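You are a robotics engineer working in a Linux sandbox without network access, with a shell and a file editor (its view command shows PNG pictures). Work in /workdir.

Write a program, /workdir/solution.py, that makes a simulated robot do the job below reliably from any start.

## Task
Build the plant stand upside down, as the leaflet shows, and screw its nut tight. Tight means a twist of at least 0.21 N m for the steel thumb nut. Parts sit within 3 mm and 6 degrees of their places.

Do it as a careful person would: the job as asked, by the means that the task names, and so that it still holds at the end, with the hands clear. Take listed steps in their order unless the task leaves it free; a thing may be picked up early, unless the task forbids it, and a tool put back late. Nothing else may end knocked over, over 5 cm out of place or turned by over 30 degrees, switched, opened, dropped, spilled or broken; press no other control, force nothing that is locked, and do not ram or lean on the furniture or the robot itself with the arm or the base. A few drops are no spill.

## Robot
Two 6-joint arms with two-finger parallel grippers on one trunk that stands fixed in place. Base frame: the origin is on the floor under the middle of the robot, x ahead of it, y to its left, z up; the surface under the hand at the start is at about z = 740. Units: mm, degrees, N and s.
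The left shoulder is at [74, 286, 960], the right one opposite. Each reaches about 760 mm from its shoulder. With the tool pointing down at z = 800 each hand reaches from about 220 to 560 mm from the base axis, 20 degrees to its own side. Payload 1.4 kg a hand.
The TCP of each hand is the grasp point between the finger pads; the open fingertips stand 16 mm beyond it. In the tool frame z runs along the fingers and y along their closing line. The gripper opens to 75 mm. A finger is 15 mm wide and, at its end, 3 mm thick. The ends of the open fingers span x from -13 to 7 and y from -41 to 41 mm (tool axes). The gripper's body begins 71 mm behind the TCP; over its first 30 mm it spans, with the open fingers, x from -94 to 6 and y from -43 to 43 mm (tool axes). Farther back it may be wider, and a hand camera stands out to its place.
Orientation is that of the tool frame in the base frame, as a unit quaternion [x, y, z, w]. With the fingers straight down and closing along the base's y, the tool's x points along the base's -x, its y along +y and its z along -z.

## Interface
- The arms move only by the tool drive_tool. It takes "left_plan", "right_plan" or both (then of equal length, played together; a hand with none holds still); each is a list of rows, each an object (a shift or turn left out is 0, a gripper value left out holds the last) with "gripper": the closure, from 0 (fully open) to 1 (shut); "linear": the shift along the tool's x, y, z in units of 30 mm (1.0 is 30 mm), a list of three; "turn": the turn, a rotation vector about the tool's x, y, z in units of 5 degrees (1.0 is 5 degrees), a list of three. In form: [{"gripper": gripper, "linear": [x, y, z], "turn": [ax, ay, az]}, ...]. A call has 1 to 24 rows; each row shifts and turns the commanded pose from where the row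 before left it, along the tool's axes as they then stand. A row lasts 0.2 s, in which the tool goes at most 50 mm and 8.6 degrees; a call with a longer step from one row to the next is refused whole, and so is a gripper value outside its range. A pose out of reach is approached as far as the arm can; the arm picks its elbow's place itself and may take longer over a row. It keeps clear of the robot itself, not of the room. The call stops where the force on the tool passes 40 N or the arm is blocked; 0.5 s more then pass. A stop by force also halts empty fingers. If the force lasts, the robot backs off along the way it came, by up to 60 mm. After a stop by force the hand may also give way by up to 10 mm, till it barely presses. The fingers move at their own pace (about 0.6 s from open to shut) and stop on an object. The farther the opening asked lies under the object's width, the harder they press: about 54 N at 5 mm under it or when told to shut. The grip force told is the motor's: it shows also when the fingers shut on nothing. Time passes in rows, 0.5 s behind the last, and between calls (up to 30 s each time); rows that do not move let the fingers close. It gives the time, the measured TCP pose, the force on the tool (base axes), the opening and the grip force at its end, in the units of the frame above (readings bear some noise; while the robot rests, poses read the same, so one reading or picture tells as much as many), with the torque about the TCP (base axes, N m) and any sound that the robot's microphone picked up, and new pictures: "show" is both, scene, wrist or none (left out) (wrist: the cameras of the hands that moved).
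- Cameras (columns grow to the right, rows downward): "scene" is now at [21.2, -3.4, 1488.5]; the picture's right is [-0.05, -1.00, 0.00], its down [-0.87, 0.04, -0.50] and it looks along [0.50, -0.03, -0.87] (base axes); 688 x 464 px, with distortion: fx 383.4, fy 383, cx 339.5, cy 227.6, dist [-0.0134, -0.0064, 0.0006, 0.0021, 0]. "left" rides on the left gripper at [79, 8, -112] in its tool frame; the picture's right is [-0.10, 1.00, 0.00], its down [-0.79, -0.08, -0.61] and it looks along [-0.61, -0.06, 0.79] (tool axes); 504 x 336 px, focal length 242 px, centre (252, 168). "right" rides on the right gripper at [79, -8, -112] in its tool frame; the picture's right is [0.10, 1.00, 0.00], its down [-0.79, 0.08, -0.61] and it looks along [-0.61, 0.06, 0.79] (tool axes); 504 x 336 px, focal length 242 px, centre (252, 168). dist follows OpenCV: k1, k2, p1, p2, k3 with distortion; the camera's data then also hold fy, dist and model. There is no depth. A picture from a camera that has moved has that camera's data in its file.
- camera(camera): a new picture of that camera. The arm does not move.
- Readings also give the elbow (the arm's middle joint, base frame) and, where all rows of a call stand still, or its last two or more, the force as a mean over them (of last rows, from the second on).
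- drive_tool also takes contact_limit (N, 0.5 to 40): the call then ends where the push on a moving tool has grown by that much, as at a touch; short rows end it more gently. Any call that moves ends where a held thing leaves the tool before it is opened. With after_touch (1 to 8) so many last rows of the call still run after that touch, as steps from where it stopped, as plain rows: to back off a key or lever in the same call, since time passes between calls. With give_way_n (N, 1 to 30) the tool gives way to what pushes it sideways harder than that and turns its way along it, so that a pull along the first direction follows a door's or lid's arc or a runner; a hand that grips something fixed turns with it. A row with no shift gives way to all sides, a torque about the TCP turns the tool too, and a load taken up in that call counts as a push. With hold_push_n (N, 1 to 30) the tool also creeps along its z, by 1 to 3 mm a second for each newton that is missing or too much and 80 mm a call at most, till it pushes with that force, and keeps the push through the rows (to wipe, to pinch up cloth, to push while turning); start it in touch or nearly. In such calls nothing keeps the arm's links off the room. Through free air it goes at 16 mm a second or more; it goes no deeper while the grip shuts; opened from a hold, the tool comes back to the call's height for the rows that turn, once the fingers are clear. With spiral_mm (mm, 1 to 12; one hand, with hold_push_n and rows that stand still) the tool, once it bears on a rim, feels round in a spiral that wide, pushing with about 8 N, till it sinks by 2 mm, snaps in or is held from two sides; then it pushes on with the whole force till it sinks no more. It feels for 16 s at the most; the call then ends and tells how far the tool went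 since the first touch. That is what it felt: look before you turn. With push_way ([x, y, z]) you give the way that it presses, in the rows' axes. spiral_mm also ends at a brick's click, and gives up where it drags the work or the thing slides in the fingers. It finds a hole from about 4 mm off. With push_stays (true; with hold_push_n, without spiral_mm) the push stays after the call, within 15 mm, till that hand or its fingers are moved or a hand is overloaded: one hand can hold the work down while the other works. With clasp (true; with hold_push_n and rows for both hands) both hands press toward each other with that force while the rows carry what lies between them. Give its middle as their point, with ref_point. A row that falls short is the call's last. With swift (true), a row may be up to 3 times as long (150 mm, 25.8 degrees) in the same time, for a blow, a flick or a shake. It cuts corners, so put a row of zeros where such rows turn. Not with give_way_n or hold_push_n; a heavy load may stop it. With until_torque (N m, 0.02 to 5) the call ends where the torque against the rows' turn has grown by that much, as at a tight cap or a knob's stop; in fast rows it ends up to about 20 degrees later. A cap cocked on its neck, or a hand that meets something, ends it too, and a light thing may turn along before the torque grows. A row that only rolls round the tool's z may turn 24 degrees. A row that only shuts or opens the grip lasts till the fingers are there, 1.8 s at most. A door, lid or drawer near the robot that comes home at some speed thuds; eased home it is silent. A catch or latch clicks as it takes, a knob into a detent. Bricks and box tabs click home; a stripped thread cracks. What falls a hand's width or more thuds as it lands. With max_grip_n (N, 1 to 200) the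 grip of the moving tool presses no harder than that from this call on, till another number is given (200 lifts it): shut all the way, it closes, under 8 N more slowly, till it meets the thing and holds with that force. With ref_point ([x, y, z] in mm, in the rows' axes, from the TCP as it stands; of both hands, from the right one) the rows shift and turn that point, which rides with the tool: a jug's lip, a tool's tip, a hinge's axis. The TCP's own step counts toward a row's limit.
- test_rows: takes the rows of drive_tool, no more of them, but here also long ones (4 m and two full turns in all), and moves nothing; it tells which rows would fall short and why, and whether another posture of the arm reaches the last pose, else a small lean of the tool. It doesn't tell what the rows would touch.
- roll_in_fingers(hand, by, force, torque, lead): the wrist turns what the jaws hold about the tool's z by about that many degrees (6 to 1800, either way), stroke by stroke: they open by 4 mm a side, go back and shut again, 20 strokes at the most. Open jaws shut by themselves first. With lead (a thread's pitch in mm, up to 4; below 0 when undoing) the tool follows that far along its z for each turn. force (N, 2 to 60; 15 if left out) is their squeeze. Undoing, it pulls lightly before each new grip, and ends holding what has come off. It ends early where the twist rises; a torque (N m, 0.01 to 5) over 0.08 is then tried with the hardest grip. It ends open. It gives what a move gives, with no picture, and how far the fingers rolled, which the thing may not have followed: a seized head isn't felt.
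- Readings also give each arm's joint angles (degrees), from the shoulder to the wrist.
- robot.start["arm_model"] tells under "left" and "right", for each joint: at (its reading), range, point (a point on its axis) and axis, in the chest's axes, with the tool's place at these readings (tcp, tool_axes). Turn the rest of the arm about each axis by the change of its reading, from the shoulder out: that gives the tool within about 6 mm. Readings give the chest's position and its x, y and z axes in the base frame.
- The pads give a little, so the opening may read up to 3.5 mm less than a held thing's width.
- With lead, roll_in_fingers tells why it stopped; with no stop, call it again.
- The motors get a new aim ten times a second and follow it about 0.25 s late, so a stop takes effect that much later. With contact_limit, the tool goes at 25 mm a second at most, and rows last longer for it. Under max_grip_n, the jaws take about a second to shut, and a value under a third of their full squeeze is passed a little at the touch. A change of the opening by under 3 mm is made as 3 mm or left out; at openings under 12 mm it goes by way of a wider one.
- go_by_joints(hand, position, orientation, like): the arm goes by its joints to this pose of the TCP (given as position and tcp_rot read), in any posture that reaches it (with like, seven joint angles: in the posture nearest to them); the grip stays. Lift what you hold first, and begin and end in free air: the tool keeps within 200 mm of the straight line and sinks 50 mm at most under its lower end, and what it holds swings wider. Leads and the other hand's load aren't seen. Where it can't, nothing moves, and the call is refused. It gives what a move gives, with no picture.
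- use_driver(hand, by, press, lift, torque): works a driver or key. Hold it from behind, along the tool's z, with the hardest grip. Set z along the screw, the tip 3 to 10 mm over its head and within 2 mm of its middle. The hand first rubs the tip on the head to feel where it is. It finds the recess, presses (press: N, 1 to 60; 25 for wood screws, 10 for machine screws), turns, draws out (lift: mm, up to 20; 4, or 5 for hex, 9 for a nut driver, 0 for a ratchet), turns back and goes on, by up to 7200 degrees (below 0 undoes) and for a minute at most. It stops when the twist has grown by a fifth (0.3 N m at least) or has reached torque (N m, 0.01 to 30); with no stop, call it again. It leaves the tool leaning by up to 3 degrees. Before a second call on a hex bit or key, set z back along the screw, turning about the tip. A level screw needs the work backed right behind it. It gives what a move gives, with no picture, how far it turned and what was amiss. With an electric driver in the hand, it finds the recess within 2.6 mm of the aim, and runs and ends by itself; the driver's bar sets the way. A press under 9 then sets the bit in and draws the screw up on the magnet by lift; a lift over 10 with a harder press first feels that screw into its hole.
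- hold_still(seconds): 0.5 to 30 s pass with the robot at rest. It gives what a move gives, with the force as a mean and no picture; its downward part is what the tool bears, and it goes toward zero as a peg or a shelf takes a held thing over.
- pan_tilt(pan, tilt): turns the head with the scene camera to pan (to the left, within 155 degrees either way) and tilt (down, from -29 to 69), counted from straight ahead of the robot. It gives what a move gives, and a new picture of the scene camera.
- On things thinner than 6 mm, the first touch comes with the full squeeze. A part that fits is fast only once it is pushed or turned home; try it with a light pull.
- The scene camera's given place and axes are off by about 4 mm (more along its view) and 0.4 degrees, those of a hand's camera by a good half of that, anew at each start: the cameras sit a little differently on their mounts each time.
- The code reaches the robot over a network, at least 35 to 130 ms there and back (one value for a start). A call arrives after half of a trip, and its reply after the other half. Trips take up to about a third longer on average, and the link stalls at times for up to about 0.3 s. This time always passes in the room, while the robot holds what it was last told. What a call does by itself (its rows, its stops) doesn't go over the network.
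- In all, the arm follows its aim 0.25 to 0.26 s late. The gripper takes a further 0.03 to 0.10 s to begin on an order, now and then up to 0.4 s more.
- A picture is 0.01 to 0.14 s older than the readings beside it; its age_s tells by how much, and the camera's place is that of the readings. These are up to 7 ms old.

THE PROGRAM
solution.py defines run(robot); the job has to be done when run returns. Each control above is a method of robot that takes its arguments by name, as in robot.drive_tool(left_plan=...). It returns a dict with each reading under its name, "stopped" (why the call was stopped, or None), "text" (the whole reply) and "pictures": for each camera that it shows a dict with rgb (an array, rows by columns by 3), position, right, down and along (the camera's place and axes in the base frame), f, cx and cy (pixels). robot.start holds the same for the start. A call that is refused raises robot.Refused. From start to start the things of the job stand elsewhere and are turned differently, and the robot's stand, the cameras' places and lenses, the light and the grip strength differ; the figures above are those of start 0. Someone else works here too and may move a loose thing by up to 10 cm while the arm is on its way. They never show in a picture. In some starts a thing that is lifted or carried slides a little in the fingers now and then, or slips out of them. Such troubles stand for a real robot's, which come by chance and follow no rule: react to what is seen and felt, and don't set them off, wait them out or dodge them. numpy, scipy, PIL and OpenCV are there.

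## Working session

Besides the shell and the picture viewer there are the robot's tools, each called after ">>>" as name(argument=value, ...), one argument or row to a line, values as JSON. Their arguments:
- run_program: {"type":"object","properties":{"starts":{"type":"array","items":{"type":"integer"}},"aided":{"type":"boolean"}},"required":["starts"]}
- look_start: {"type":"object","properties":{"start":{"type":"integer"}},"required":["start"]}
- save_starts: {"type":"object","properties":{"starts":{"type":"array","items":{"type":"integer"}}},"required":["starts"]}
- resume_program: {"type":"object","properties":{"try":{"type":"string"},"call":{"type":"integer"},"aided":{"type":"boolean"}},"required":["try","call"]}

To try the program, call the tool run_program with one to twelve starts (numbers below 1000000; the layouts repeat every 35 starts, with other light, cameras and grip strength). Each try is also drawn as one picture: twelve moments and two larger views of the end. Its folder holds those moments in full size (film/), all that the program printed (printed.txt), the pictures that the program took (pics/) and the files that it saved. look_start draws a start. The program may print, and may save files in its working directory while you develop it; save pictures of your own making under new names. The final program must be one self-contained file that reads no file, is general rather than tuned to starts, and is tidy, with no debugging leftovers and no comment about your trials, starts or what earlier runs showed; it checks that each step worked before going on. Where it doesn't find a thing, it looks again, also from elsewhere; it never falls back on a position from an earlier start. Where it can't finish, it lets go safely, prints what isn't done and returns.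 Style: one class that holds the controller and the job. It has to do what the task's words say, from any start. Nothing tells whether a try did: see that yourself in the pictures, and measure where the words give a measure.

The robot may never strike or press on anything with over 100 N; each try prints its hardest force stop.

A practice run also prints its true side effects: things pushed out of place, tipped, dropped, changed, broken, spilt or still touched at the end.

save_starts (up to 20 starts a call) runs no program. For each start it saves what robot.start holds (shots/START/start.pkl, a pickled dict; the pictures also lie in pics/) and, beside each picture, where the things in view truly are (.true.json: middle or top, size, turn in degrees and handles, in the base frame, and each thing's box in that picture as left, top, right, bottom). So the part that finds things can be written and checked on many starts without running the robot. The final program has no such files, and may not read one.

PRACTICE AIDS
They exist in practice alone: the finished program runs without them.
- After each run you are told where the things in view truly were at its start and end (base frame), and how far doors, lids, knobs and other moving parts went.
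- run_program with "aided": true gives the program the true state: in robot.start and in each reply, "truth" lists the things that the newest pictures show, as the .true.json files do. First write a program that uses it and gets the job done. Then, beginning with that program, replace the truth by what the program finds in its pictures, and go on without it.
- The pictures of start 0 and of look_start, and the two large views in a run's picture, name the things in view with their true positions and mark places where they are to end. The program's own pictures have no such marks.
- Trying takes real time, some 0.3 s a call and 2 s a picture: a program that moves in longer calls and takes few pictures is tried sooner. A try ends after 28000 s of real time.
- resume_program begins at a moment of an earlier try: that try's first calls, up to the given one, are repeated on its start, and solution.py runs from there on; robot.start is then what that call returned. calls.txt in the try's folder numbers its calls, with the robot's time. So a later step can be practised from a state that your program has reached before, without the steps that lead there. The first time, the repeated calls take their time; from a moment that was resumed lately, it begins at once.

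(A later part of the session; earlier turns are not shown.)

```bash
cd /workdir; cat src/kin.py; cat src/exp.py
```

```text
import numpy as np, cv2, pickle
from scipy.spatial.transform import Rotation as Ro
SIDE={'left':1.0,'right':-1.0}
LIM=np.radians([[-148,173],[-88,118],[2,175],[-88,88],[2,178],[-118,118]])
def unit(v):
    v=np.asarray(v,float); return v/np.linalg.norm(v)
def rot(v): return cv2.Rodrigues(np.asarray(v,float))[0]
def rvec(R): return Ro.from_matrix(R).as_rotvec()
def frame(R=None,p=(0,0,0)):
    T=np.eye(4)
    if R is not None: T[:3,:3]=R
    T[:3,3]=p; return T
def inv(T): return frame(T[:3,:3].T,-T[:3,:3].T@T[:3,3])
def rz(d): return rot([0,0,np.radians(d)])
def ry(d): return rot([0,np.radians(d),0])
def rx(d): return rot([np.radians(d),0,0])
def apply(T,P): return np.asarray(P,float)@T[:3,:3].T+T[:3,3]
def chain(h):
    s=SIDE[h]
    P=np.array([[60,300*s,960],[80,300*s,960],[80,300*s,1224],[20,300*s,1469],[20,300*s,1543],[20,300*s,1543.]])
    A=np.array([[0,0,-s],[0,1,0],[0,1,0],[0,1,0],[-s,0,0],[0,1,0.]])
    M=frame(np.array([[1,0,0],[0,0,-s],[0,s,0.]]),[64,133.7*s,1543])
    return P,A,M
def fk(h,q,full=False):
    P,A,M=chain(h); T=np.eye(4); pts=[];ax=[]
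    for p,a,x in zip(P,A,q):
        pts.append(apply(T,p)); ax.append(T[:3,:3]@a)
        R=rot(a*x); T=T@frame(R,p-R@p)
    return (T@M,np.array(pts),np.array(ax)) if full else T@M
def ik(h,T):
    s=SIDE[h]; x,z=T[:3,0],T[:3,2]
    W=T[:3,3]-166.3*z-44*x-[60,300*s,960]
    az=np.arctan2(W[1],W[0]); er=np.array([np.cos(az),np.sin(az),0]); et=np.array([-er[1],er[0],0])
    pitch=np.arctan2(z@er,z[2])%(2*np.pi)
    if pitch>1.75*np.pi: pitch-=2*np.pi
    q5=np.arccos(np.clip(-s*(z@et),-1,1))
    r=np.hypot(W[0],W[1])-20-74*np.sin(pitch); hh=W[2]-74*np.cos(pitch)
    L1,L2,b=264.,np.hypot(60,245),np.arctan2(60,245)
    c=(r*r+hh*hh-L1*L1-L2*L2)/(2*L1*L2)
    if abs(c)>1: return None
    e=np.arccos(c); q2=np.arctan2(r,hh)-np.arctan2(L2*np.sin(e),L1+L2*np.cos(e)); q3=e+b
    x0=np.cos(pitch)*er-np.sin(pitch)*np.array([0,0,1.])
    q6=-s*np.arctan2(np.cross(x0,x)@z,x0@x)
    return np.array([-s*az,q2,q3,pitch-q2-q3,q5,q6])
def margin(h,T):
    q=ik(h,T)
    if q is None: return -99.
    lo=LIM[:,0].copy(); lo[2]=np.radians(25)
    return np.degrees(min((q-lo).min(),(LIM[:,1]-q).min()))
DOWN=np.diag([-1.,1,-1])
def mount(h):
    s=SIDE[h]
    return None
def readT(r,h): return frame(Ro.from_quat(r[h+'_tcp_rot']).as_matrix(),r[h+'_position'])
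def readq(r,h): return np.radians(np.array(r[h+'_joint angles'])[[0,1,3,4,5,6]])
def camT(p):
    R=np.array([p['right'],p['down'],p['along']],float).T
    u,_,vt=np.linalg.svd(R); return frame(u@vt,p['position'])
MOUNT={'left':frame(np.array([[-0.0972,-0.7872,-0.609],[0.9953,-0.0768,-0.0597],[0.0002,-0.6119,0.7909]]),[79.56,7.75,-112.83]),
       'right':frame(np.array([[0.0978,-0.7872,-0.609],[0.9952,0.0774,0.0597],[0.0001,-0.6119,0.7909]]),[79.51,-7.84,-111.18])}
for _m in MOUNT.values(): _m[:3,:3]=Ro.from_matrix(_m[:3,:3]).as_matrix()
class X:
    def __init__(s,robot):
        s.robot=robot; s.r=robot.start; s.cmd={h:readT(s.r,h) for h in SIDE}; s.log=[]; s.grip={'left':0,'right':0}
    def rows(s,h,path):
        out=[];c=s.cmd[h]
        for T in path:
            D=inv(c)@T; out.append({'linear':list(D[:3,3]/30),'turn':list(np.degrees(rvec(D[:3,:3]))/5),'gripper':s.grip[h]}); c=T
        s.cmd[h]=c; return out
    def run(s,h,path,**k):
        for i in range(0,len(path),24):
            s.r=s.robot.drive_tool(**{h+'_plan':s.rows(h,path[i:i+24])},**k)
            if s.r['stopped'] or 'out of reach' in s.r['text']:
                print('STOP',s.r['stopped'],[l for l in s.r['text'].split('\n') if 'reach' in l]); s.cmd[h]=readT(s.r,h); return False
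        return True
    def joint(s,h,T,step=30,deg=7):
        a,b=ik(h,s.cmd[h]),ik(h,T)
        for n in range(1,200):
            path=[fk(h,a+(b-a)*(i/n)) for i in range(n+1)]
            D=[inv(p)@q for p,q in zip(path,path[1:])]
            if max(np.linalg.norm(d[:3,3]) for d in D)<step and max(np.degrees(np.linalg.norm(rvec(d[:3,:3]))) for d in D)<deg: break
        return s.run(h,path[1:]+[T])
    def line(s,h,T,step=20,deg=6,**k):
        A=s.cmd[h]; w=rvec(A[:3,:3].T@T[:3,:3]); d=T[:3,3]-A[:3,3]
        n=int(max(np.linalg.norm(d)/step,np.degrees(np.linalg.norm(w))/deg))+1
        return s.run(h,[frame(A[:3,:3]@rot(w*i/n),A[:3,3]+d*i/n) for i in range(1,n+1)],**k)
    def setgrip(s,h,g,**k):
        s.grip[h]=g; s.run(h,[s.cmd[h]]*3,**k)
    def snap(s,c,tag):
        p=s.robot.camera(camera=c)['pictures'][c]
        s.log.append(dict(tag=tag,cam=c,pic=p,r={k:v for k,v in s.r.items() if k!='pictures'},cmd={h:s.cmd[h].copy() for h in SIDE}))
        pickle.dump(s.log,open('log.pkl','wb'))
    def view(s,h,P,dist,az,tilt,px=(252,85),roll=0):
        R=rz(az)@ry(-tilt)@DOWN@rz(roll)
        d=MOUNT[h][:3,:3]@unit([(px[0]-252)/242.2,(px[1]-168)/242.2,1])
        return frame(R,np.array(P)-R@(MOUNT[h][:3,3]+d*dist))
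    def viewdir(s,h,P,d,dist,px=(252,85),zmin=790):
        d=unit(d); c=MOUNT[h][:3,:3]@unit([(px[0]-252)/242.2,(px[1]-168)/242.2,1]); best=(-1e9,None)
        R0=Ro.align_vectors([d],[c])[0].as_matrix()
        for a in range(0,360,6):
            R=rot(d*np.radians(a))@R0; T=frame(R,np.array(P)-R@(MOUNT[h][:3,3]+c*dist)); m=margin(h,T)
            low=min(apply(T,[[0,41,16],[0,-41,16],[-94,43,-71],[-94,-43,-71],[95,0,-100]])[:,2])
            if low>zmin and m>best[0]: best=(m,T)
        return best
```

```bash
cd /workdir; cat src/eng.py; cat src/shapes.py
```

```text
def loft(rings,edges=True):
    V=np.asarray(rings,float); Vn=np.roll(V,-1,1)
    N=np.cross(Vn[1:]-V[:-1],V[1:]-Vn[:-1])
    caps=[np.cross(V[k],Vn[k]).sum(0)*s for k,s in((0,-1),(-1,1))]
    if (caps[1]@(V[-1].mean(0)-V[-2].mean(0))-caps[0]@(V[1].mean(0)-V[0].mean(0)))<0: return loft(V[:,::-1],edges)
    n=V.shape[1]
    N=np.concatenate([np.tile(caps[0],(1,n,1)),N,np.tile(caps[1],(1,n,1))])
    N/=np.linalg.norm(N,axis=2,keepdims=True)+1e-12
    E=np.concatenate([np.stack([V,Vn],2).reshape(-1,2,3),np.stack([V[:-1],V[1:]],2).reshape(-1,2,3)])
    F=np.concatenate([np.stack([N[:-1],N[1:]],2).reshape(-1,2,3),np.stack([np.roll(N[1:-1],1,1),N[1:-1]],2).reshape(-1,2,3)])
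    W=np.concatenate([np.tile(V[0].mean(0),(1,n,1)),V,np.tile(V[-1].mean(0),(1,n,1))]); Wn=np.roll(W,-1,1)
    tri=np.concatenate([np.stack([W[1:-1],Wn[1:-1],Wn[2:]],2)[:-1].reshape(-1,3,3),np.stack([W[:-1],Wn[1:],W[1:]],2)[:-1].reshape(-1,3,3),np.stack([W[-2],Wn[-2],W[-1]],1)])
    k=len(E) if edges else 0
    return dict(E=E[:k],N=F[:k],tri=tri)
def ring(r,z,n=24,at=(0,0)):
    a=np.arange(n)*2*np.pi/n; r=r*(1+(np.pi/n)**2/3)
    return np.c_[at[0]+r*np.cos(a),at[1]+r*np.sin(a),np.full(n,z)]
def rect(a,b,z,at=(0,0)): return np.array([[a,b,z],[-a,b,z],[-a,-b,z],[a,-b,z]],float)+[at[0],at[1],0]
def lathe(prof,n=24,at=(0,0),edges=True): return loft([ring(r,z,n,at) for r,z in prof],edges)
def box(x0,x1,y0,y1,z0,z1,edges=True): return loft([rect((x1-x0)/2,(y1-y0)/2,z,((x0+x1)/2,(y0+y1)/2)) for z in(z0,z1)],edges)
def rim(P,up,closed=True):
    P=np.asarray(P,float); E=np.stack([P,np.roll(P,-1,0)],1)[:None if closed else -1]
    return dict(E=E,N=np.tile([up,np.zeros(3)],(len(E),1,1)).astype(float),tri=np.zeros((0,3,3)))
def join(*ms): return {k:np.concatenate([m[k] for m in ms]) for k in ms[0]}
def moved(m,T): return dict(E=apply(T,m['E']),N=m['N']@T[:3,:3].T,tri=apply(T,m['tri']))
def project(pic,P):
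    x=P[...,:2]/np.maximum(P[...,2:],1e-3)
    if 'dist' in pic:
        k1,k2,p1,p2,k3=pic['dist']; r=np.minimum((x**2).sum(-1),2.0); a,b=x[...,0],x[...,1]; g=1+r*(k1+r*(k2+r*k3))
        x=np.stack([a*g+2*p1*a*b+p2*(r+2*a*a),b*g+p1*(r+2*b*b)+2*p2*a*b],-1)
    return x*[pic['f'],pic.get('fy',pic['f'])]+[pic['cx']-PIX,pic['cy']-PIX]
PIX=0.5
def hidden(P,tri,slack=0.6):
    if not len(P) or not len(tri): return np.zeros(len(P),bool)
    a,b,c=tri[:,0],tri[:,1],tri[:,2]
    M=np.stack([np.cross(b,c),np.cross(c,a),np.cross(a,b)]); det=(M[0]*a).sum(1)
    x=P[:,:2]/P[:,2:]; t=tri[...,:2]/np.maximum(tri[...,2:],1e-3)
    k=(det<-1e-6)&(t.max(1)>x.min(0)).all(1)&(t.min(1)<x.max(0)).all(1)&(tri[...,2].max(1)>0)
    M=(M[:,k]/det[k,None]).astype(np.float32); Q=(P*(1-slack/np.linalg.norm(P,axis=1))[:,None]).astype(np.float32)
    A,B,C=(Q@m.T for m in M)
    return ((A>=0)&(B>=0)&(C>=0)&(A+B+C>1)).any(1)
def outline(m,T,pic,tri,step=2.5):
    eye=-T[:3,:3].T@T[:3,3]; v=eye-m['E'].mean(1); v/=np.linalg.norm(v,axis=1,keepdims=True)
    c=np.einsum('kij,kj->ki',m['N'],v); crease=(m['N'][:,0]*m['N'][:,1]).sum(1)<0.8
    sil=(c[:,0]*c[:,1]<0)
    k=np.flatnonzero(sil|(crease&(c.max(1)>0.12)))
    Ec=apply(T,m['E'][k]); ok=Ec[...,2].max(1)>20; k,Ec=k[ok],Ec[ok]
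    dist=np.maximum(np.linalg.norm(Ec,axis=2).mean(1),60); d=Ec[:,1]-Ec[:,0]
    L=np.linalg.norm(np.cross(d,Ec.mean(1)),axis=1)/dist**2*pic['f']
    n=np.maximum(np.round(L/step),1).astype(int); i=np.repeat(np.arange(len(k)),n)
    t=(np.arange(n.sum())-np.repeat(np.cumsum(n)-n,n)+.5)/n[i]; w=np.minimum(L/n/step,1)[i]
    P=Ec[i,0]+d[i]*t[:,None]; uv=project(pic,P); H,W=pic['rgb'].shape[:2]
    ok=(P[:,2]>20)&(uv>2).all(1)&(uv<[W-3,H-3]).all(1)&(w>.05)
    i,t,w,P,uv=i[ok],t[ok],w[ok],P[ok],uv[ok]
    g=project(pic,P+1e-3*d[i])-uv; g/=np.linalg.norm(g,axis=1,keepdims=True)+1e-12; nrm=np.c_[g[:,1],-g[:,0]]
    out=(m['N'][k[i]].sum(1))@T[:3,:3].T; flip=((project(pic,P+1e-2*out)-uv)*nrm).sum(1)<0; nrm[flip]*=-1
    ok=~hidden(P,tri)
    return dict(k=k[i][ok],t=t[ok],w=w[ok],uv=uv[ok],n=nrm[ok],sil=sil[k[i]][ok])
def at(m,o): return m['E'][o['k'],0]+(m['E'][o['k'],1]-m['E'][o['k'],0])*o['t'][:,None]
def prep(pic):
    if 'img' not in pic: pic['img']=cv2.GaussianBlur(pic['rgb'].astype(np.float32),(0,0),0.6)
    return pic['img']
def profiles(pic,uv,nrm,reach):
    s=np.arange(-reach-1,reach+1.01,.5); tan=np.c_[-nrm[:,1],nrm[:,0]]; acc=0
    for a in(-1,0,1):
        q=((uv+a*tan)[:,None]+s[None,:,None]*nrm[:,None]).astype(np.float32)
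        acc=acc+cv2.remap(prep(pic),q[...,0],q[...,1],cv2.INTER_CUBIC,borderMode=cv2.BORDER_REPLICATE)/3
    return s,acc
def peaks(pic,uv,nrm,reach,count=3):
    s,c=profiles(pic,uv,nrm,reach)
    d=c[:,2:]-c[:,:-2]; g=np.linalg.norm(d,axis=2); s=s[1:-1]
    top=(g[:,1:-1]>=g[:,:-2])&(g[:,1:-1]>g[:,2:]); val=np.where(top,g[:,1:-1],0)
    j=np.argsort(-val,1)[:,:count]; r=np.arange(len(uv))[:,None]
    a,b,e=g[r,j],g[r,j+1],g[r,j+2]
    return s[j+1]+.25*(a-e)/np.minimum(a-2*b+e,-1e-6)*(val[r,j]>0),val[r,j],d[r,j+1].sum(2)/1.732
def draw(pic,outs,box_,k,gamma=.8):
    x0,y0,x1,y1=box_
    im=pic['rgb'][y0:y1,x0:x1,::-1].astype(np.float32)/255
    im=(np.clip(cv2.resize(im,None,fx=k,fy=k,interpolation=cv2.INTER_CUBIC),0,1)**gamma*255).astype(np.uint8).copy()
    for uv in outs:
        for u,v in uv: cv2.circle(im,(int((u-x0+.5)*k*16-8),int((v-y0+.5)*k*16-8)),12 if k<3 else 18,(255,0,255),-1,cv2.LINE_AA,4)
    return im
def search(J,d,s,w,mean,cov,rng,count=600,gain=0.25):
    """Sampled search for the step x that lays the most outline points (moved by J x) on edges (at d, strength s)."""
    L=np.linalg.cholesky(cov); A=J@L; e,U=np.linalg.eigh(A.T@(A*w[:,None])/w.sum()); k=e>0.1
    B=L@U[:,k]; A=(J@B).astype(np.float32); base=(J@mean).astype(np.float32); n=k.sum()
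    if n==0: return mean
    R=int(np.abs(d).max())+6; grid=np.arange(-R,R+.01,.5,dtype=np.float32); row=np.arange(len(J))*len(grid)
    Z=rng.normal(size=(4*count,n)); Z[0]=0; spread=np.sqrt(e.sum()); lam=np.sqrt(e[k])
    for sig in np.geomspace(max(min(spread/3,3.5),1.0),1.0,7):
        tab=(s[:,:,None]*np.exp(-(grid-d[:,:,None])**2/(2*sig*sig))).max(1).astype(np.float32)*w[:,None].astype(np.float32)
        idx=np.clip(((Z.astype(np.float32)@A.T+base+R)*2+.5).astype(np.int32),0,len(grid)-1)
        score=gain*tab.ravel()[idx+row].sum(1)-.5*(Z**2).sum(1)
        top=Z[np.argsort(-score)[:30]]
        Z=np.r_[top,top[rng.integers(30,size=count)]+rng.normal(size=(count,n))*np.minimum(sig*.7/lam/np.sqrt(n)*1.5,.6)]
    return mean+B@top[0]
S0=dict(top_r0=85.,top_h0=2.,top_h1=10.,top_r2=80.,top_r=87.,top_h=14.,pin_x=48.,pin_r=4.,pin_h=12.,pin_t=3.,rod_r=3.8,rod_h=173.,
 cl_s=12.3,cl_h=4.5,cl_x=48.,
 p_c=11.,p_in=14.,p_w=7.3,p_m=4.2,p_b=4.5,p_head=79.,p_slot=86.,p_ten=11.7,p_tz=17.,p_cr=19.,p_c1=24.,p_c2=30.,p_r1=13.,p_r2=13.,p_r3=16.,p_r4=17.,p_r5=14.,
 pl_h=3.,pl_r=10.,pl_b=4.3,nut_r=14.7,nut_b=3.8,nut_h=17.,
 ph_a=30.,ph_s=12.5,ph_h=3.,
 t_d=10.,t_w=6.6,t_n=3.6,t_h=39.,
 lh_x0=-40.,lh_x1=-16.,lh_y=114.,lh_x2=23.,lh_x3=33.,lh_z=16.,lh_h=3.)
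LO=[(0,0),(9,.5),(18,3),(27,7.5),(36,14),(45,24),(54,38),(62,53),(69,67),(76,79),(83,88),(90,95)]
UP=[(0,39),(6,39),(12,39.5),(18,41),(24,44),(31,51),(38,60),(45,71),(52,82),(58,90),(65,96),(74,96.3)]
for i in range(len(LO)): S0['lo%d'%i]=0.;S0['up%d'%i]=0.
UPZ=np.array([0,0,1.])
def curve(C,d):
    C=np.array(C,float); t=np.gradient(C,axis=0); t/=np.linalg.norm(t,axis=1,keepdims=True)
    n=np.c_[-t[:,1],t[:,0]]; n[0]=[0,1]
    return C+n*np.array(d)[:,None]
def shape(name,S):
    g=type('g',(),S)
    if name=='top':
        return join(lathe([(g.top_r0,0),(g.top_r,g.top_h0),(g.top_r,g.top_h1),(g.top_r2,g.top_h)],72),lathe([(g.rod_r,g.top_h),(g.rod_r,g.rod_h)],16),
            *[lathe([(g.pin_r,g.top_h),(g.pin_r,g.top_h+g.pin_h-3),(g.pin_t,g.top_h+g.pin_h)],12,(x,0)) for x in(-g.pin_x,g.pin_x)])
    if name=='cleat':
        return join(box(-65,65,-22,22,0,18),*[rim(p,UPZ*s) for z,s in((18,1),(0,-1)) for p in(rect(g.cl_s,g.cl_s,z),ring(g.cl_h,z,12,(g.cl_x,0)),ring(g.cl_h,z,12,(-g.cl_x,0)))])
    if name=='pillar':
        q=[(24,-g.p_c),(24,-g.p_m),(g.p_in,-g.p_w),(g.p_in,g.p_w),(24,g.p_m),(24,g.p_c)]
        def around(q,z): return np.concatenate([np.c_[q,np.full(len(q),z)]@rz(90*k).T for k in range(4)])
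        head=loft([around([q[0],q[-1]],z) for z in(g.p_head,127)]); keep=head['E'][:,:,2].min(1)<126
        head['E'],head['N']=head['E'][keep],head['N'][keep]
        slots=[moved(rim([(24,-g.p_m,127),(24,-g.p_m,g.p_slot),(24,g.p_m,g.p_slot),(24,g.p_m,127)],[1,0,0],False),frame(rz(90*k))) for k in range(4)]
        return join(head,rim(around(q,127),UPZ),rim(ring(g.p_b,127,12),UPZ),rim(ring(g.p_b,0,12),-UPZ),*slots,box(-g.p_ten,g.p_ten,-g.p_ten,g.p_ten,0,g.p_tz),
            lathe([(g.p_cr,g.p_tz),(g.p_cr,g.p_c1),(g.p_r1,g.p_c2),(g.p_r2,40),(g.p_r3,52),(g.p_r4,64),(g.p_r5,g.p_head)],24))
    if name=='plate': return join(lathe([(30,0),(30,g.pl_h)],40),lathe([(g.pl_r,g.pl_h),(g.pl_r,12)],24),rim(ring(g.pl_b,12,12),UPZ))
    if name=='nut': return join(lathe([(g.nut_r,0),(g.nut_r,g.nut_h)],32),rim(ring(g.nut_b,g.nut_h,12),UPZ))
    if name=='ph': return join(box(-45,45,-45,45,0,g.ph_h),box(-g.ph_a,g.ph_a,-g.ph_a,g.ph_a,g.ph_h,22),rim(rect(g.ph_s,g.ph_s,22),UPZ))
    if name=='board':
        c=rect(160,400,0); r=np.concatenate([np.linspace(c[i],c[(i+1)%4],10,endpoint=False) for i in range(4)])
        return loft([r-[0,0,12],r])
    if name=='lh': return join(box(-43,43,-117,117,0,g.lh_h),box(g.lh_x0,g.lh_x1,-g.lh_y,g.lh_y,g.lh_h,32),box(g.lh_x2,g.lh_x3,-g.lh_y,g.lh_y,g.lh_h,g.lh_z))
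    if name=='leg':
        lo=curve(LO,[S['lo%d'%i] for i in range(len(LO))]);up=curve(UP,[S['up%d'%i] for i in range(len(LO))])
        body=loft([[(a[0],-7,a[1]),(a[0],7,a[1]),(b[0],7,b[1]),(b[0],-7,b[1])] for a,b in zip(lo,up)])
        return join(body,loft([[(0,-g.t_n,z),(0,g.t_n,z),(-g.t_d,g.t_w,z),(-g.t_d,-g.t_w,z)] for z in(0,g.t_h)]))
def gripper(gap,edges=False):
    sec=[(17,-11,7,4),(0,-20,7,7),(-25,-42,7,15),(-45,-64,7,22),(-62,-90,7,29)]
    f=[loft([[(x0,s*gap/2,z),(x1,s*gap/2,z),(x1,s*(gap/2+t),z),(x0,s*(gap/2+t),z)] for z,x0,x1,t in sec],edges) for s in(1,-1)]
    return join(*f,box(-94,7,-46,46,-100,-60,edges))
```

```bash
cd /workdir; cat cal.py; cat c4.py; cat c6.py; cat c7.py; cat truth.py; cat mont.py zoom.py; python -c "
import pickle
V,W,W0,S=pickle.load(open('c6.pkl','rb'))
print({k:round(v,2) for k,v in S.items()})"
```

```text
import sys
exec(''.join(open('/workdir/src/'+f).read() for f in('kin.py','exp.py','eng.py','shapes.py')))
from mont import mont,lab
np.set_printoptions(precision=2,suppress=True,linewidth=170)
def dT(x): return frame(rot(np.radians(x[3:6])),x[:3])
def P_(x,y,z,yaw): return frame(rz(yaw),[x,y,z])
def world1():
    W=dict(top=P_(527,-132,752,-89),cleat=P_(362,-39,752,-89),pillar=P_(495,291,740,13),plate=P_(588,36,752,0),nut=P_(467,123,752,0),ph=P_(563,158,752,1),lh=P_(490,-387,752,1),board=P_(487,-133,752,1))
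    for i in range(4): W['leg%d'%i]=W['lh']@frame(None,[-15,84-56*i,9.5])
    return W
def kind(n): return n.rstrip('0123456789')
def scene_tri(view,W,M):
    Ci=inv(view['C']); tri=[apply(Ci@W[n],M[kind(n)]['tri']) for n in view['things']]
    h=view['cam']
    if h in SIDE: tri.append(apply(inv(MOUNT[h]),gripper(view['r'][h+'_finger_gap'])['tri']))
    for T,gap in view.get('others',[]): tri.append(apply(Ci@T,gripper(gap)['tri']))
    return np.concatenate(tri)
def outs(view,W,M):
    tri=scene_tri(view,W,M)
    return {n:outline(M[kind(n)],inv(view['C'])@W[n],view['pic'],tri) for n in view['things']}
def mkview(e,things):
    v=dict(e); v['C0']=camT(e['pic']); v['C']=v['C0'].copy(); v['things']=list(things)
    v['pivot']=inv(MOUNT[e['cam']]) if e['cam'] in SIDE else np.eye(4); return v
def match(view,o,sig):
    d,g,sg=peaks(view['pic'],o['uv'],o['n'],int(min(3*sig+1.5,16)))
    L=np.minimum(g,40)*(g>4)*np.exp(-d*d/(2*sig*sig)); j=L.argmax(1); r=np.arange(len(j))
    return d[r,j],o['w']*L[r,j]/(L.sum(1)+6),sg[r,j]
def bundle(views,W,S,sigs,free=(),objfree=None,W0=None,camsig=(8,4),verbose=True):
    objfree=objfree or {}; W0=W0 or W
    for sig in sigs:
        M={k:shape(k,S) for k in {kind(n) for n in W}}
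        Md={p:{k:shape(k,{**S,p:S[p]+.05}) for k in M} for p in free}
        oi={n:6*len(views)+6*i for i,n in enumerate(objfree)}; s0=6*len(views)+6*len(objfree); n_=s0+len(free)
        H=np.zeros((n_,n_));b=np.zeros(n_);allr=[]
        for vi,v in enumerate(views):
            pv=v['C']@v['pivot']; rr=[]
            for n,o in outs(v,W,M).items():
                if len(o['t'])<3: continue
                d,w,sg=match(v,o,sig); P=at(M[kind(n)],o); T=inv(v['C'])@W[n]
                f=lambda T,P:((project(v['pic'],apply(T,P))-o['uv'])*o['n']).sum(1)
                J=np.zeros((len(d),n_))
                for a in range(6):
                    D=dT(np.eye(6)[a]*.01); J[:,6*vi+a]=f(v['pivot']@inv(D)@inv(pv)@W[n],P)/.01
                    if n in oi: J[:,oi[n]+a]=f(T@D,P)/.01
                for a,p in enumerate(free): J[:,s0+a]=f(T,at(Md[p][kind(n)],o))/.05
                w=w/(1+(d/sig)**2)/sig**2/4
                H+=J.T@(J*w[:,None]);b+=J.T@(w*d);rr.append(np.c_[d,w])
            rr=np.concatenate(rr) if rr else np.zeros((1,2)); v['rms']=np.sqrt((rr[:,0]**2*rr[:,1]).sum()/(rr[:,1].sum()+1e-9)); v['n']=rr[:,1].sum()*sig**2*4
            E=inv(v['C0']@v['pivot'])@pv; v['err']=np.r_[E[:3,3],np.degrees(rvec(E[:3,:3]))]
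            p=1/np.repeat(v.get('sig',camsig),3)**2.; sl=slice(6*vi,6*vi+6); H[sl,sl]+=np.diag(p); b[sl]-=p*v['err']
        for n,sg in objfree.items():
            E=inv(W0[n])@W[n]; p=1/np.array(sg)**2.; sl=slice(oi[n],oi[n]+6); H[sl,sl]+=np.diag(p); b[sl]-=p*np.r_[E[:3,3],np.degrees(rvec(E[:3,:3]))]
        H[s0:,s0:]+=np.eye(len(free))*.5
        C=np.linalg.inv(H);x=C@b
        for vi,v in enumerate(views): v['C']=v['C']@v['pivot']@dT(x[6*vi:6*vi+6])@inv(v['pivot']); v['sd']=np.sqrt(np.diag(C)[6*vi:6*vi+6])
        for n in oi: W[n]=W[n]@dT(x[oi[n]:oi[n]+6])
        for a,p in enumerate(free): S[p]+=x[s0+a]
    if verbose and free: print(' '.join(f'{p}={S[p]:.2f}({np.sqrt(C[s0+a,s0+a]):.2f})' for a,p in enumerate(free)))
def show(views,W,S,box_=(0,0,504,336),k=1,cols=3,gamma=.8):
    M={k_:shape(k_,S) for k_ in {kind(n) for n in W}}
    mont([lab(draw(v['pic'],[o['uv'] for o in outs(v,W,M).values()],v.get('box',box_),v.get('k',k),gamma),v['tag']) for v in views],cols,'v/m.png')
rng=np.random.default_rng(0)
def coarse(v,W,S,sig=(3.5,2.),mean=None):
    M={k:shape(k,S) for k in {kind(n) for n in W}}
    if mean is not None: v['C']=v['C0']@v['pivot']@dT(mean)@inv(v['pivot'])
    for sc in (1,.3):
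        pv=v['C']@v['pivot'];Js=[];ds=[];ss=[];ws=[]
        for n,o in outs(v,W,M).items():
            if len(o['t'])<3: continue
            P=at(M[kind(n)],o); f=lambda T,P:((project(v['pic'],apply(T,P))-o['uv'])*o['n']).sum(1)
            Js.append(np.array([f(v['pivot']@inv(dT(np.eye(6)[a]*.01))@inv(pv)@W[n],P)/.01 for a in range(6)]).T)
            d,g,_=peaks(v['pic'],o['uv'],o['n'],int(22*sc+2),6); ds.append(d);ss.append(g*g/(g*g+100));ws.append(o['w'])
        x=search(*map(np.concatenate,(Js,ds,ss,ws)),np.zeros(6),np.diag(np.repeat(sig,3)**2*sc**2),rng)
        v['C']=pv@dT(x)@inv(v['pivot'])
from cal import *
V,W,W0,S=pickle.load(open('c2.pkl','rb'))
def basis(h,T):
    q=ik(h,T); _,P,A=fk(h,q,True); R=T[:3,:3]; p=T[:3,3]
    Jq=np.array([np.r_[R.T@np.cross(a,p-c)*np.pi/180,R.T@a] for a,c in zip(A,P)]).T
    return q,Jq,P,A
for h in SIDE:
    vs=[v for v in V if v['cam']==h]
    for model in ('off+mount','+base','+sag'):
        X=[];Y=[];Wt=[]
        for v in vs:
            T=v['C0']@inv(MOUNT[h]); q,Jq,P,A=basis(h,T); R=T[:3,:3];p=T[:3,3]
            cols=[Jq,np.eye(6)];pr=[3]*6+[3,3,3,.5,.5,.5]
            if model!='off+mount':
                B=np.zeros((6,6));B[:3,:3]=R.T
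                for a in range(3): e=np.eye(3)[a];B[:,3+a]=np.r_[R.T@np.cross(e,p-P[0])*np.pi/180,R.T@e]
                cols.append(B);pr+=[2,2,2,.3,.3,.3]
            if model=='+sag':
                com=p-100*R[:,2]-44*R[:,0]; tau=np.array([a@np.cross(com-c,[0,0,-1]) for a,c in zip(A,P)])/300
                cols.append(Jq*tau);pr+=[1]*6
            X.append(np.hstack(cols));Y.append(v['err']);Wt.append(1/np.array([.5,.5,.5,.12,.12,.12]))
        X=np.concatenate(X);Y=np.concatenate(Y);Wt=np.concatenate(Wt)
        x=np.linalg.solve((X.T*Wt**2)@X+np.diag(1/np.array(pr)**2.),(X.T*Wt**2)@Y)
        r=(Y-X@x).reshape(-1,6); print(h,model,x,'\n   res',r.std(0))
    print(np.mean([v['sd'] for v in vs],0))
from cal import *
V,W,W0,S=pickle.load(open('c5.pkl','rb'))
OF={n:(.5,.5,.02,.02,.02,.4) for n in W}
for i in range(4): OF['leg%d'%i]=(1,.5,.5,.3,1,.5)
Vs=V[:27]+[v for v in V[27:] if v['tag']!='small']
bundle(Vs,W,S,[1.2,1,.8,.8,.8],list(S),OF,W0)
bundle(V,W,S,[.8,.8])
pickle.dump((V,W,W0,S),open('c6.pkl','wb'))
for st in (36,71,106):
  for h in SIDE:
    E=np.array([v['err'] for v in V if v.get('run')==st and v['cam']==h and v['tag']=='small'])
    print(st,h,E.mean(0),E.std(0),np.mean([v['sd'] for v in V if v.get('run')==st and v['cam']==h and v['tag']=='small'],0))
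# bias against contrast
M={k:shape(k,S) for k in {kind(n) for n in W}}
for st in (None,36,71,106):
  for h in SIDE:
    D=[]
    for v in V:
        if v.get('run')!=st or v['cam']!=h or v['tag']=='small':continue
        for n,o in outs(v,W,M).items():
            if len(o['t'])>3: d,w,sg=match(v,o,.8); D.append(np.c_[d,w,sg])
    D=np.concatenate(D);D=D[(D[:,1]>.5)&(abs(D[:,0])<1)]
    print(st,h,[round(np.median(D[(D[:,2]>a)&(D[:,2]<=b),0]),2) for a,b in((-300,-60),(-60,-25),(-25,0),(0,25),(25,60),(60,300))])
from cal import *
V,W,W0,S=pickle.load(open('c6.pkl','rb'))
def basis(h,T):
    q=ik(h,T); _,P,A=fk(h,q,True); R=T[:3,:3]; p=T[:3,3]
    Jq=np.array([np.r_[R.T@np.cross(a,p-c)*np.pi/180,R.T@a] for a,c in zip(A,P)]).T
    return q,Jq,P,A
for st in (36,71):
 for h in SIDE:
    vs=[v for v in V if v.get('run')==st and v['cam']==h and v['tag'] in('base','small')]
    E=np.array([v['err'] for v in vs]); E-=E.mean(0); prev=None
    print(st,h)
    for v,e in zip(vs,E):
        T=v['C0']@inv(MOUNT[h]); q,Jq,P,A=basis(h,T)
        if prev is not None and st==36: print('dq',np.degrees(q-prev),'lag',np.degrees(ik(h,v['cmd'][h])-q),'err',np.linalg.solve(Jq.T@np.diag([1,1,1,16,16,16])@Jq+np.eye(6)*4,Jq.T@np.diag([1,1,1,16,16,16])@e))
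        prev=q
for st in (36,71,106):
  rec=pickle.load(open(f'runs/009_start{st}/rec.pkl','rb'))
  for h in SIDE:
    r=[x for x in rec if x[0]==h][:63]
    C=np.degrees([ik(h,x[1]) for x in r]);Q=np.degrees([ik(h,x[2]) for x in r])
    out=[]
    for j in range(6):
        best=min((np.std(Q[1:,j]-np.clip(Q[:-1,j],C[1:,j]-g-f,C[1:,j]-g+f)),f,g) for f in np.arange(0,.8,.02) for g in [np.mean(C[:,j]-Q[:,j])])
        out.append(best)
    print(st,h,'res,f,g',np.array(out).T.round(2).tolist())
import json,pickle
def truth(i):
    T={}
    for c in ('scene','left','right'):
        for t in json.load(open(f'/workdir/shots/{i}/pics/000_{c}.true.json'))['things']:
            T.setdefault(t['name'],{})[tuple(t['centre'])]=t
    return {k:list(v.values()) for k,v in T.items()}
if __name__=='__main__':
  for i in range(35):
    T=truth(i); d=pickle.load(open(f'shots/{i}/start.pkl','rb'))
    s=f'{i:2d} '
    for n,k in (('round stand top','top'),('maple cleat','cl'),('turned pillar','pil'),('brass leg plate','pl'),('steel thumb nut','nut'),('leg holder','LH'),('pillar holder','PH'),('plant stand board','B')):
        for t in T.get(n,[]):
            c=t['centre']; s+=f"{k}({c[0]:.0f},{c[1]:.0f},z{t['foot_top_z'][0]:.0f},{t['yaw']:.0f}{'' if t['tilt']==0 else ' T%d'%t['tilt']}) "
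    print(s, set(T)-{'round stand top','maple cleat','turned pillar','brass leg plate','steel thumb nut','leg holder','pillar holder','plant stand board','curved walnut leg'} or '')
  print({(n,tuple(t['size'])) for i in range(35) for n,l in truth(i).items() for t in l})
  for i in range(35):
    d=pickle.load(open(f'shots/{i}/start.pkl','rb'))
    print(i,d['left_position'],d['right_position'],d['head pan, tilt'],d['pictures']['scene']['position'],d['pictures']['scene']['f'],d['pictures']['left']['f'],d['chest position'])
import sys,pickle,cv2,numpy as np
def mont(ims,cols,out):
    H=max(i.shape[0] for i in ims);W=max(i.shape[1] for i in ims)
    ims=[cv2.copyMakeBorder(i,0,H-i.shape[0],0,W-i.shape[1],cv2.BORDER_CONSTANT) for i in ims]
    while len(ims)%cols: ims.append(np.zeros_like(ims[0]))
    cv2.imwrite(out,np.vstack([np.hstack(ims[j:j+cols]) for j in range(0,len(ims),cols)]))
def lab(im,t):
    im=np.ascontiguousarray(im); cv2.putText(im,t,(3,14),0,0.5,(0,0,0),3); cv2.putText(im,t,(3,14),0,0.5,(0,255,255),1); return im
if __name__=='__main__':
    L=pickle.load(open(sys.argv[1]+'/log.pkl','rb')); a,b=int(sys.argv[2]),int(sys.argv[3]); cols=int(sys.argv[4]) if len(sys.argv)>4 else 3
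    mont([lab(e['pic']['rgb'][:,:,::-1].copy(),f"{i} {e['tag']}") for i,e in list(enumerate(L))[a:b]],cols,'v/m.png')
from mont import *
def zoom(rgb,box,k,gamma=1.0,grid=10):
    x0,y0,x1,y1=box
    im=rgb[y0:y1,x0:x1,::-1].astype(np.float32)/255
    im=(np.clip(cv2.resize(im,None,fx=k,fy=k,interpolation=cv2.INTER_CUBIC),0,1)**gamma*255).astype(np.uint8).copy()
    if grid:
        for x in range(-(-x0//grid)*grid,x1,grid):
            X=int((x-x0+.5)*k); cv2.line(im,(X,0),(X,6),(0,255,255),1)
            if x%(2*grid)==0: cv2.putText(im,str(x),(X-12,18),0,0.4,(0,255,255),1)
        for y in range(-(-y0//grid)*grid,y1,grid):
            Y=int((y-y0+.5)*k); cv2.line(im,(0,Y),(6,Y),(0,255,255),1)
            if y%(2*grid)==0: cv2.putText(im,str(y),(8,Y+4),0,0.4,(0,255,255),1)
    return im
{'top_r0': np.float64(83.22), 'top_h0': np.float64(3.88), 'top_h1': np.float64(8.84), 'top_r2': np.float64(80.54), 'top_r': np.float64(86.64), 'top_h': np.float64(15.64), 'pin_x': np.float64(48.03), 'pin_r': np.float64(3.7), 'pin_h': np.float64(13.37), 'pin_t': np.float64(2.86), 'rod_r': np.float64(3.79), 'rod_h': np.float64(173.26), 'cl_s': np.float64(12.13), 'cl_h': np.float64(4.07), 'cl_x': np.float64(48.04), 'p_c': np.float64(12.07), 'p_in': np.float64(13.98), 'p_w': np.float64(6.77), 'p_m': np.float64(3.6), 'p_b': np.float64(4.29), 'p_head': np.float64(80.96), 'p_slot': np.float64(87.12), 'p_ten': np.float64(11.04), 'p_tz': np.float64(15.53), 'p_cr': np.float64(19.85), 'p_c1': np.float64(21.84), 'p_c2': np.float64(26.59), 'p_r1': np.float64(13.61), 'p_r2': np.float64(14.0), 'p_r3': np.float64(17.51), 'p_r4': np.float64(18.98), 'p_r5': np.float64(13.62), 'pl_h': np.float64(2.82), 'pl_r': np.float64(10.41), 'pl_b': np.float64(3.72), 'nut_r': np.float64(14.82), 'nut_b': np.float64(3.59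), 'nut_h': np.float64(16.98), 'ph_a': np.float64(30.07), 'ph_s': np.float64(12.72), 'ph_h': np.float64(4.05), 't_d': np.float64(11.33), 't_w': np.float64(6.93), 't_n': np.float64(3.48), 't_h': np.float64(39.28), 'lh_x0': np.float64(-38.97), 'lh_x1': np.float64(-14.75), 'lh_y': np.float64(114.11), 'lh_x2': np.float64(18.91), 'lh_x3': np.float64(27.47), 'lh_z': np.float64(21.37), 'lh_h': np.float64(3.69), 'lo0': np.float64(0.11), 'up0': np.float64(-0.55), 'lo1': np.float64(1.96), 'up1': np.float64(0.51), 'lo2': np.float64(1.09), 'up2': np.float64(-0.38), 'lo3': np.float64(0.37), 'up3': np.float64(-1.08), 'lo4': np.float64(1.43), 'up4': np.float64(-1.0), 'lo5': np.float64(0.95), 'up5': np.float64(-1.84), 'lo6': np.float64(1.58), 'up6': np.float64(-1.1), 'lo7': np.float64(2.44), 'up7': np.float64(-0.68), 'lo8': np.float64(3.69), 'up8': np.float64(0.73), 'lo9': np.float64(2.59), 'up9': np.float64(0.34), 'lo10': np.float64(0.25), 'up10': np.float64(2.29), 'lo11': np.float64(3.76), 'up11': np.float64(1.07)}
```

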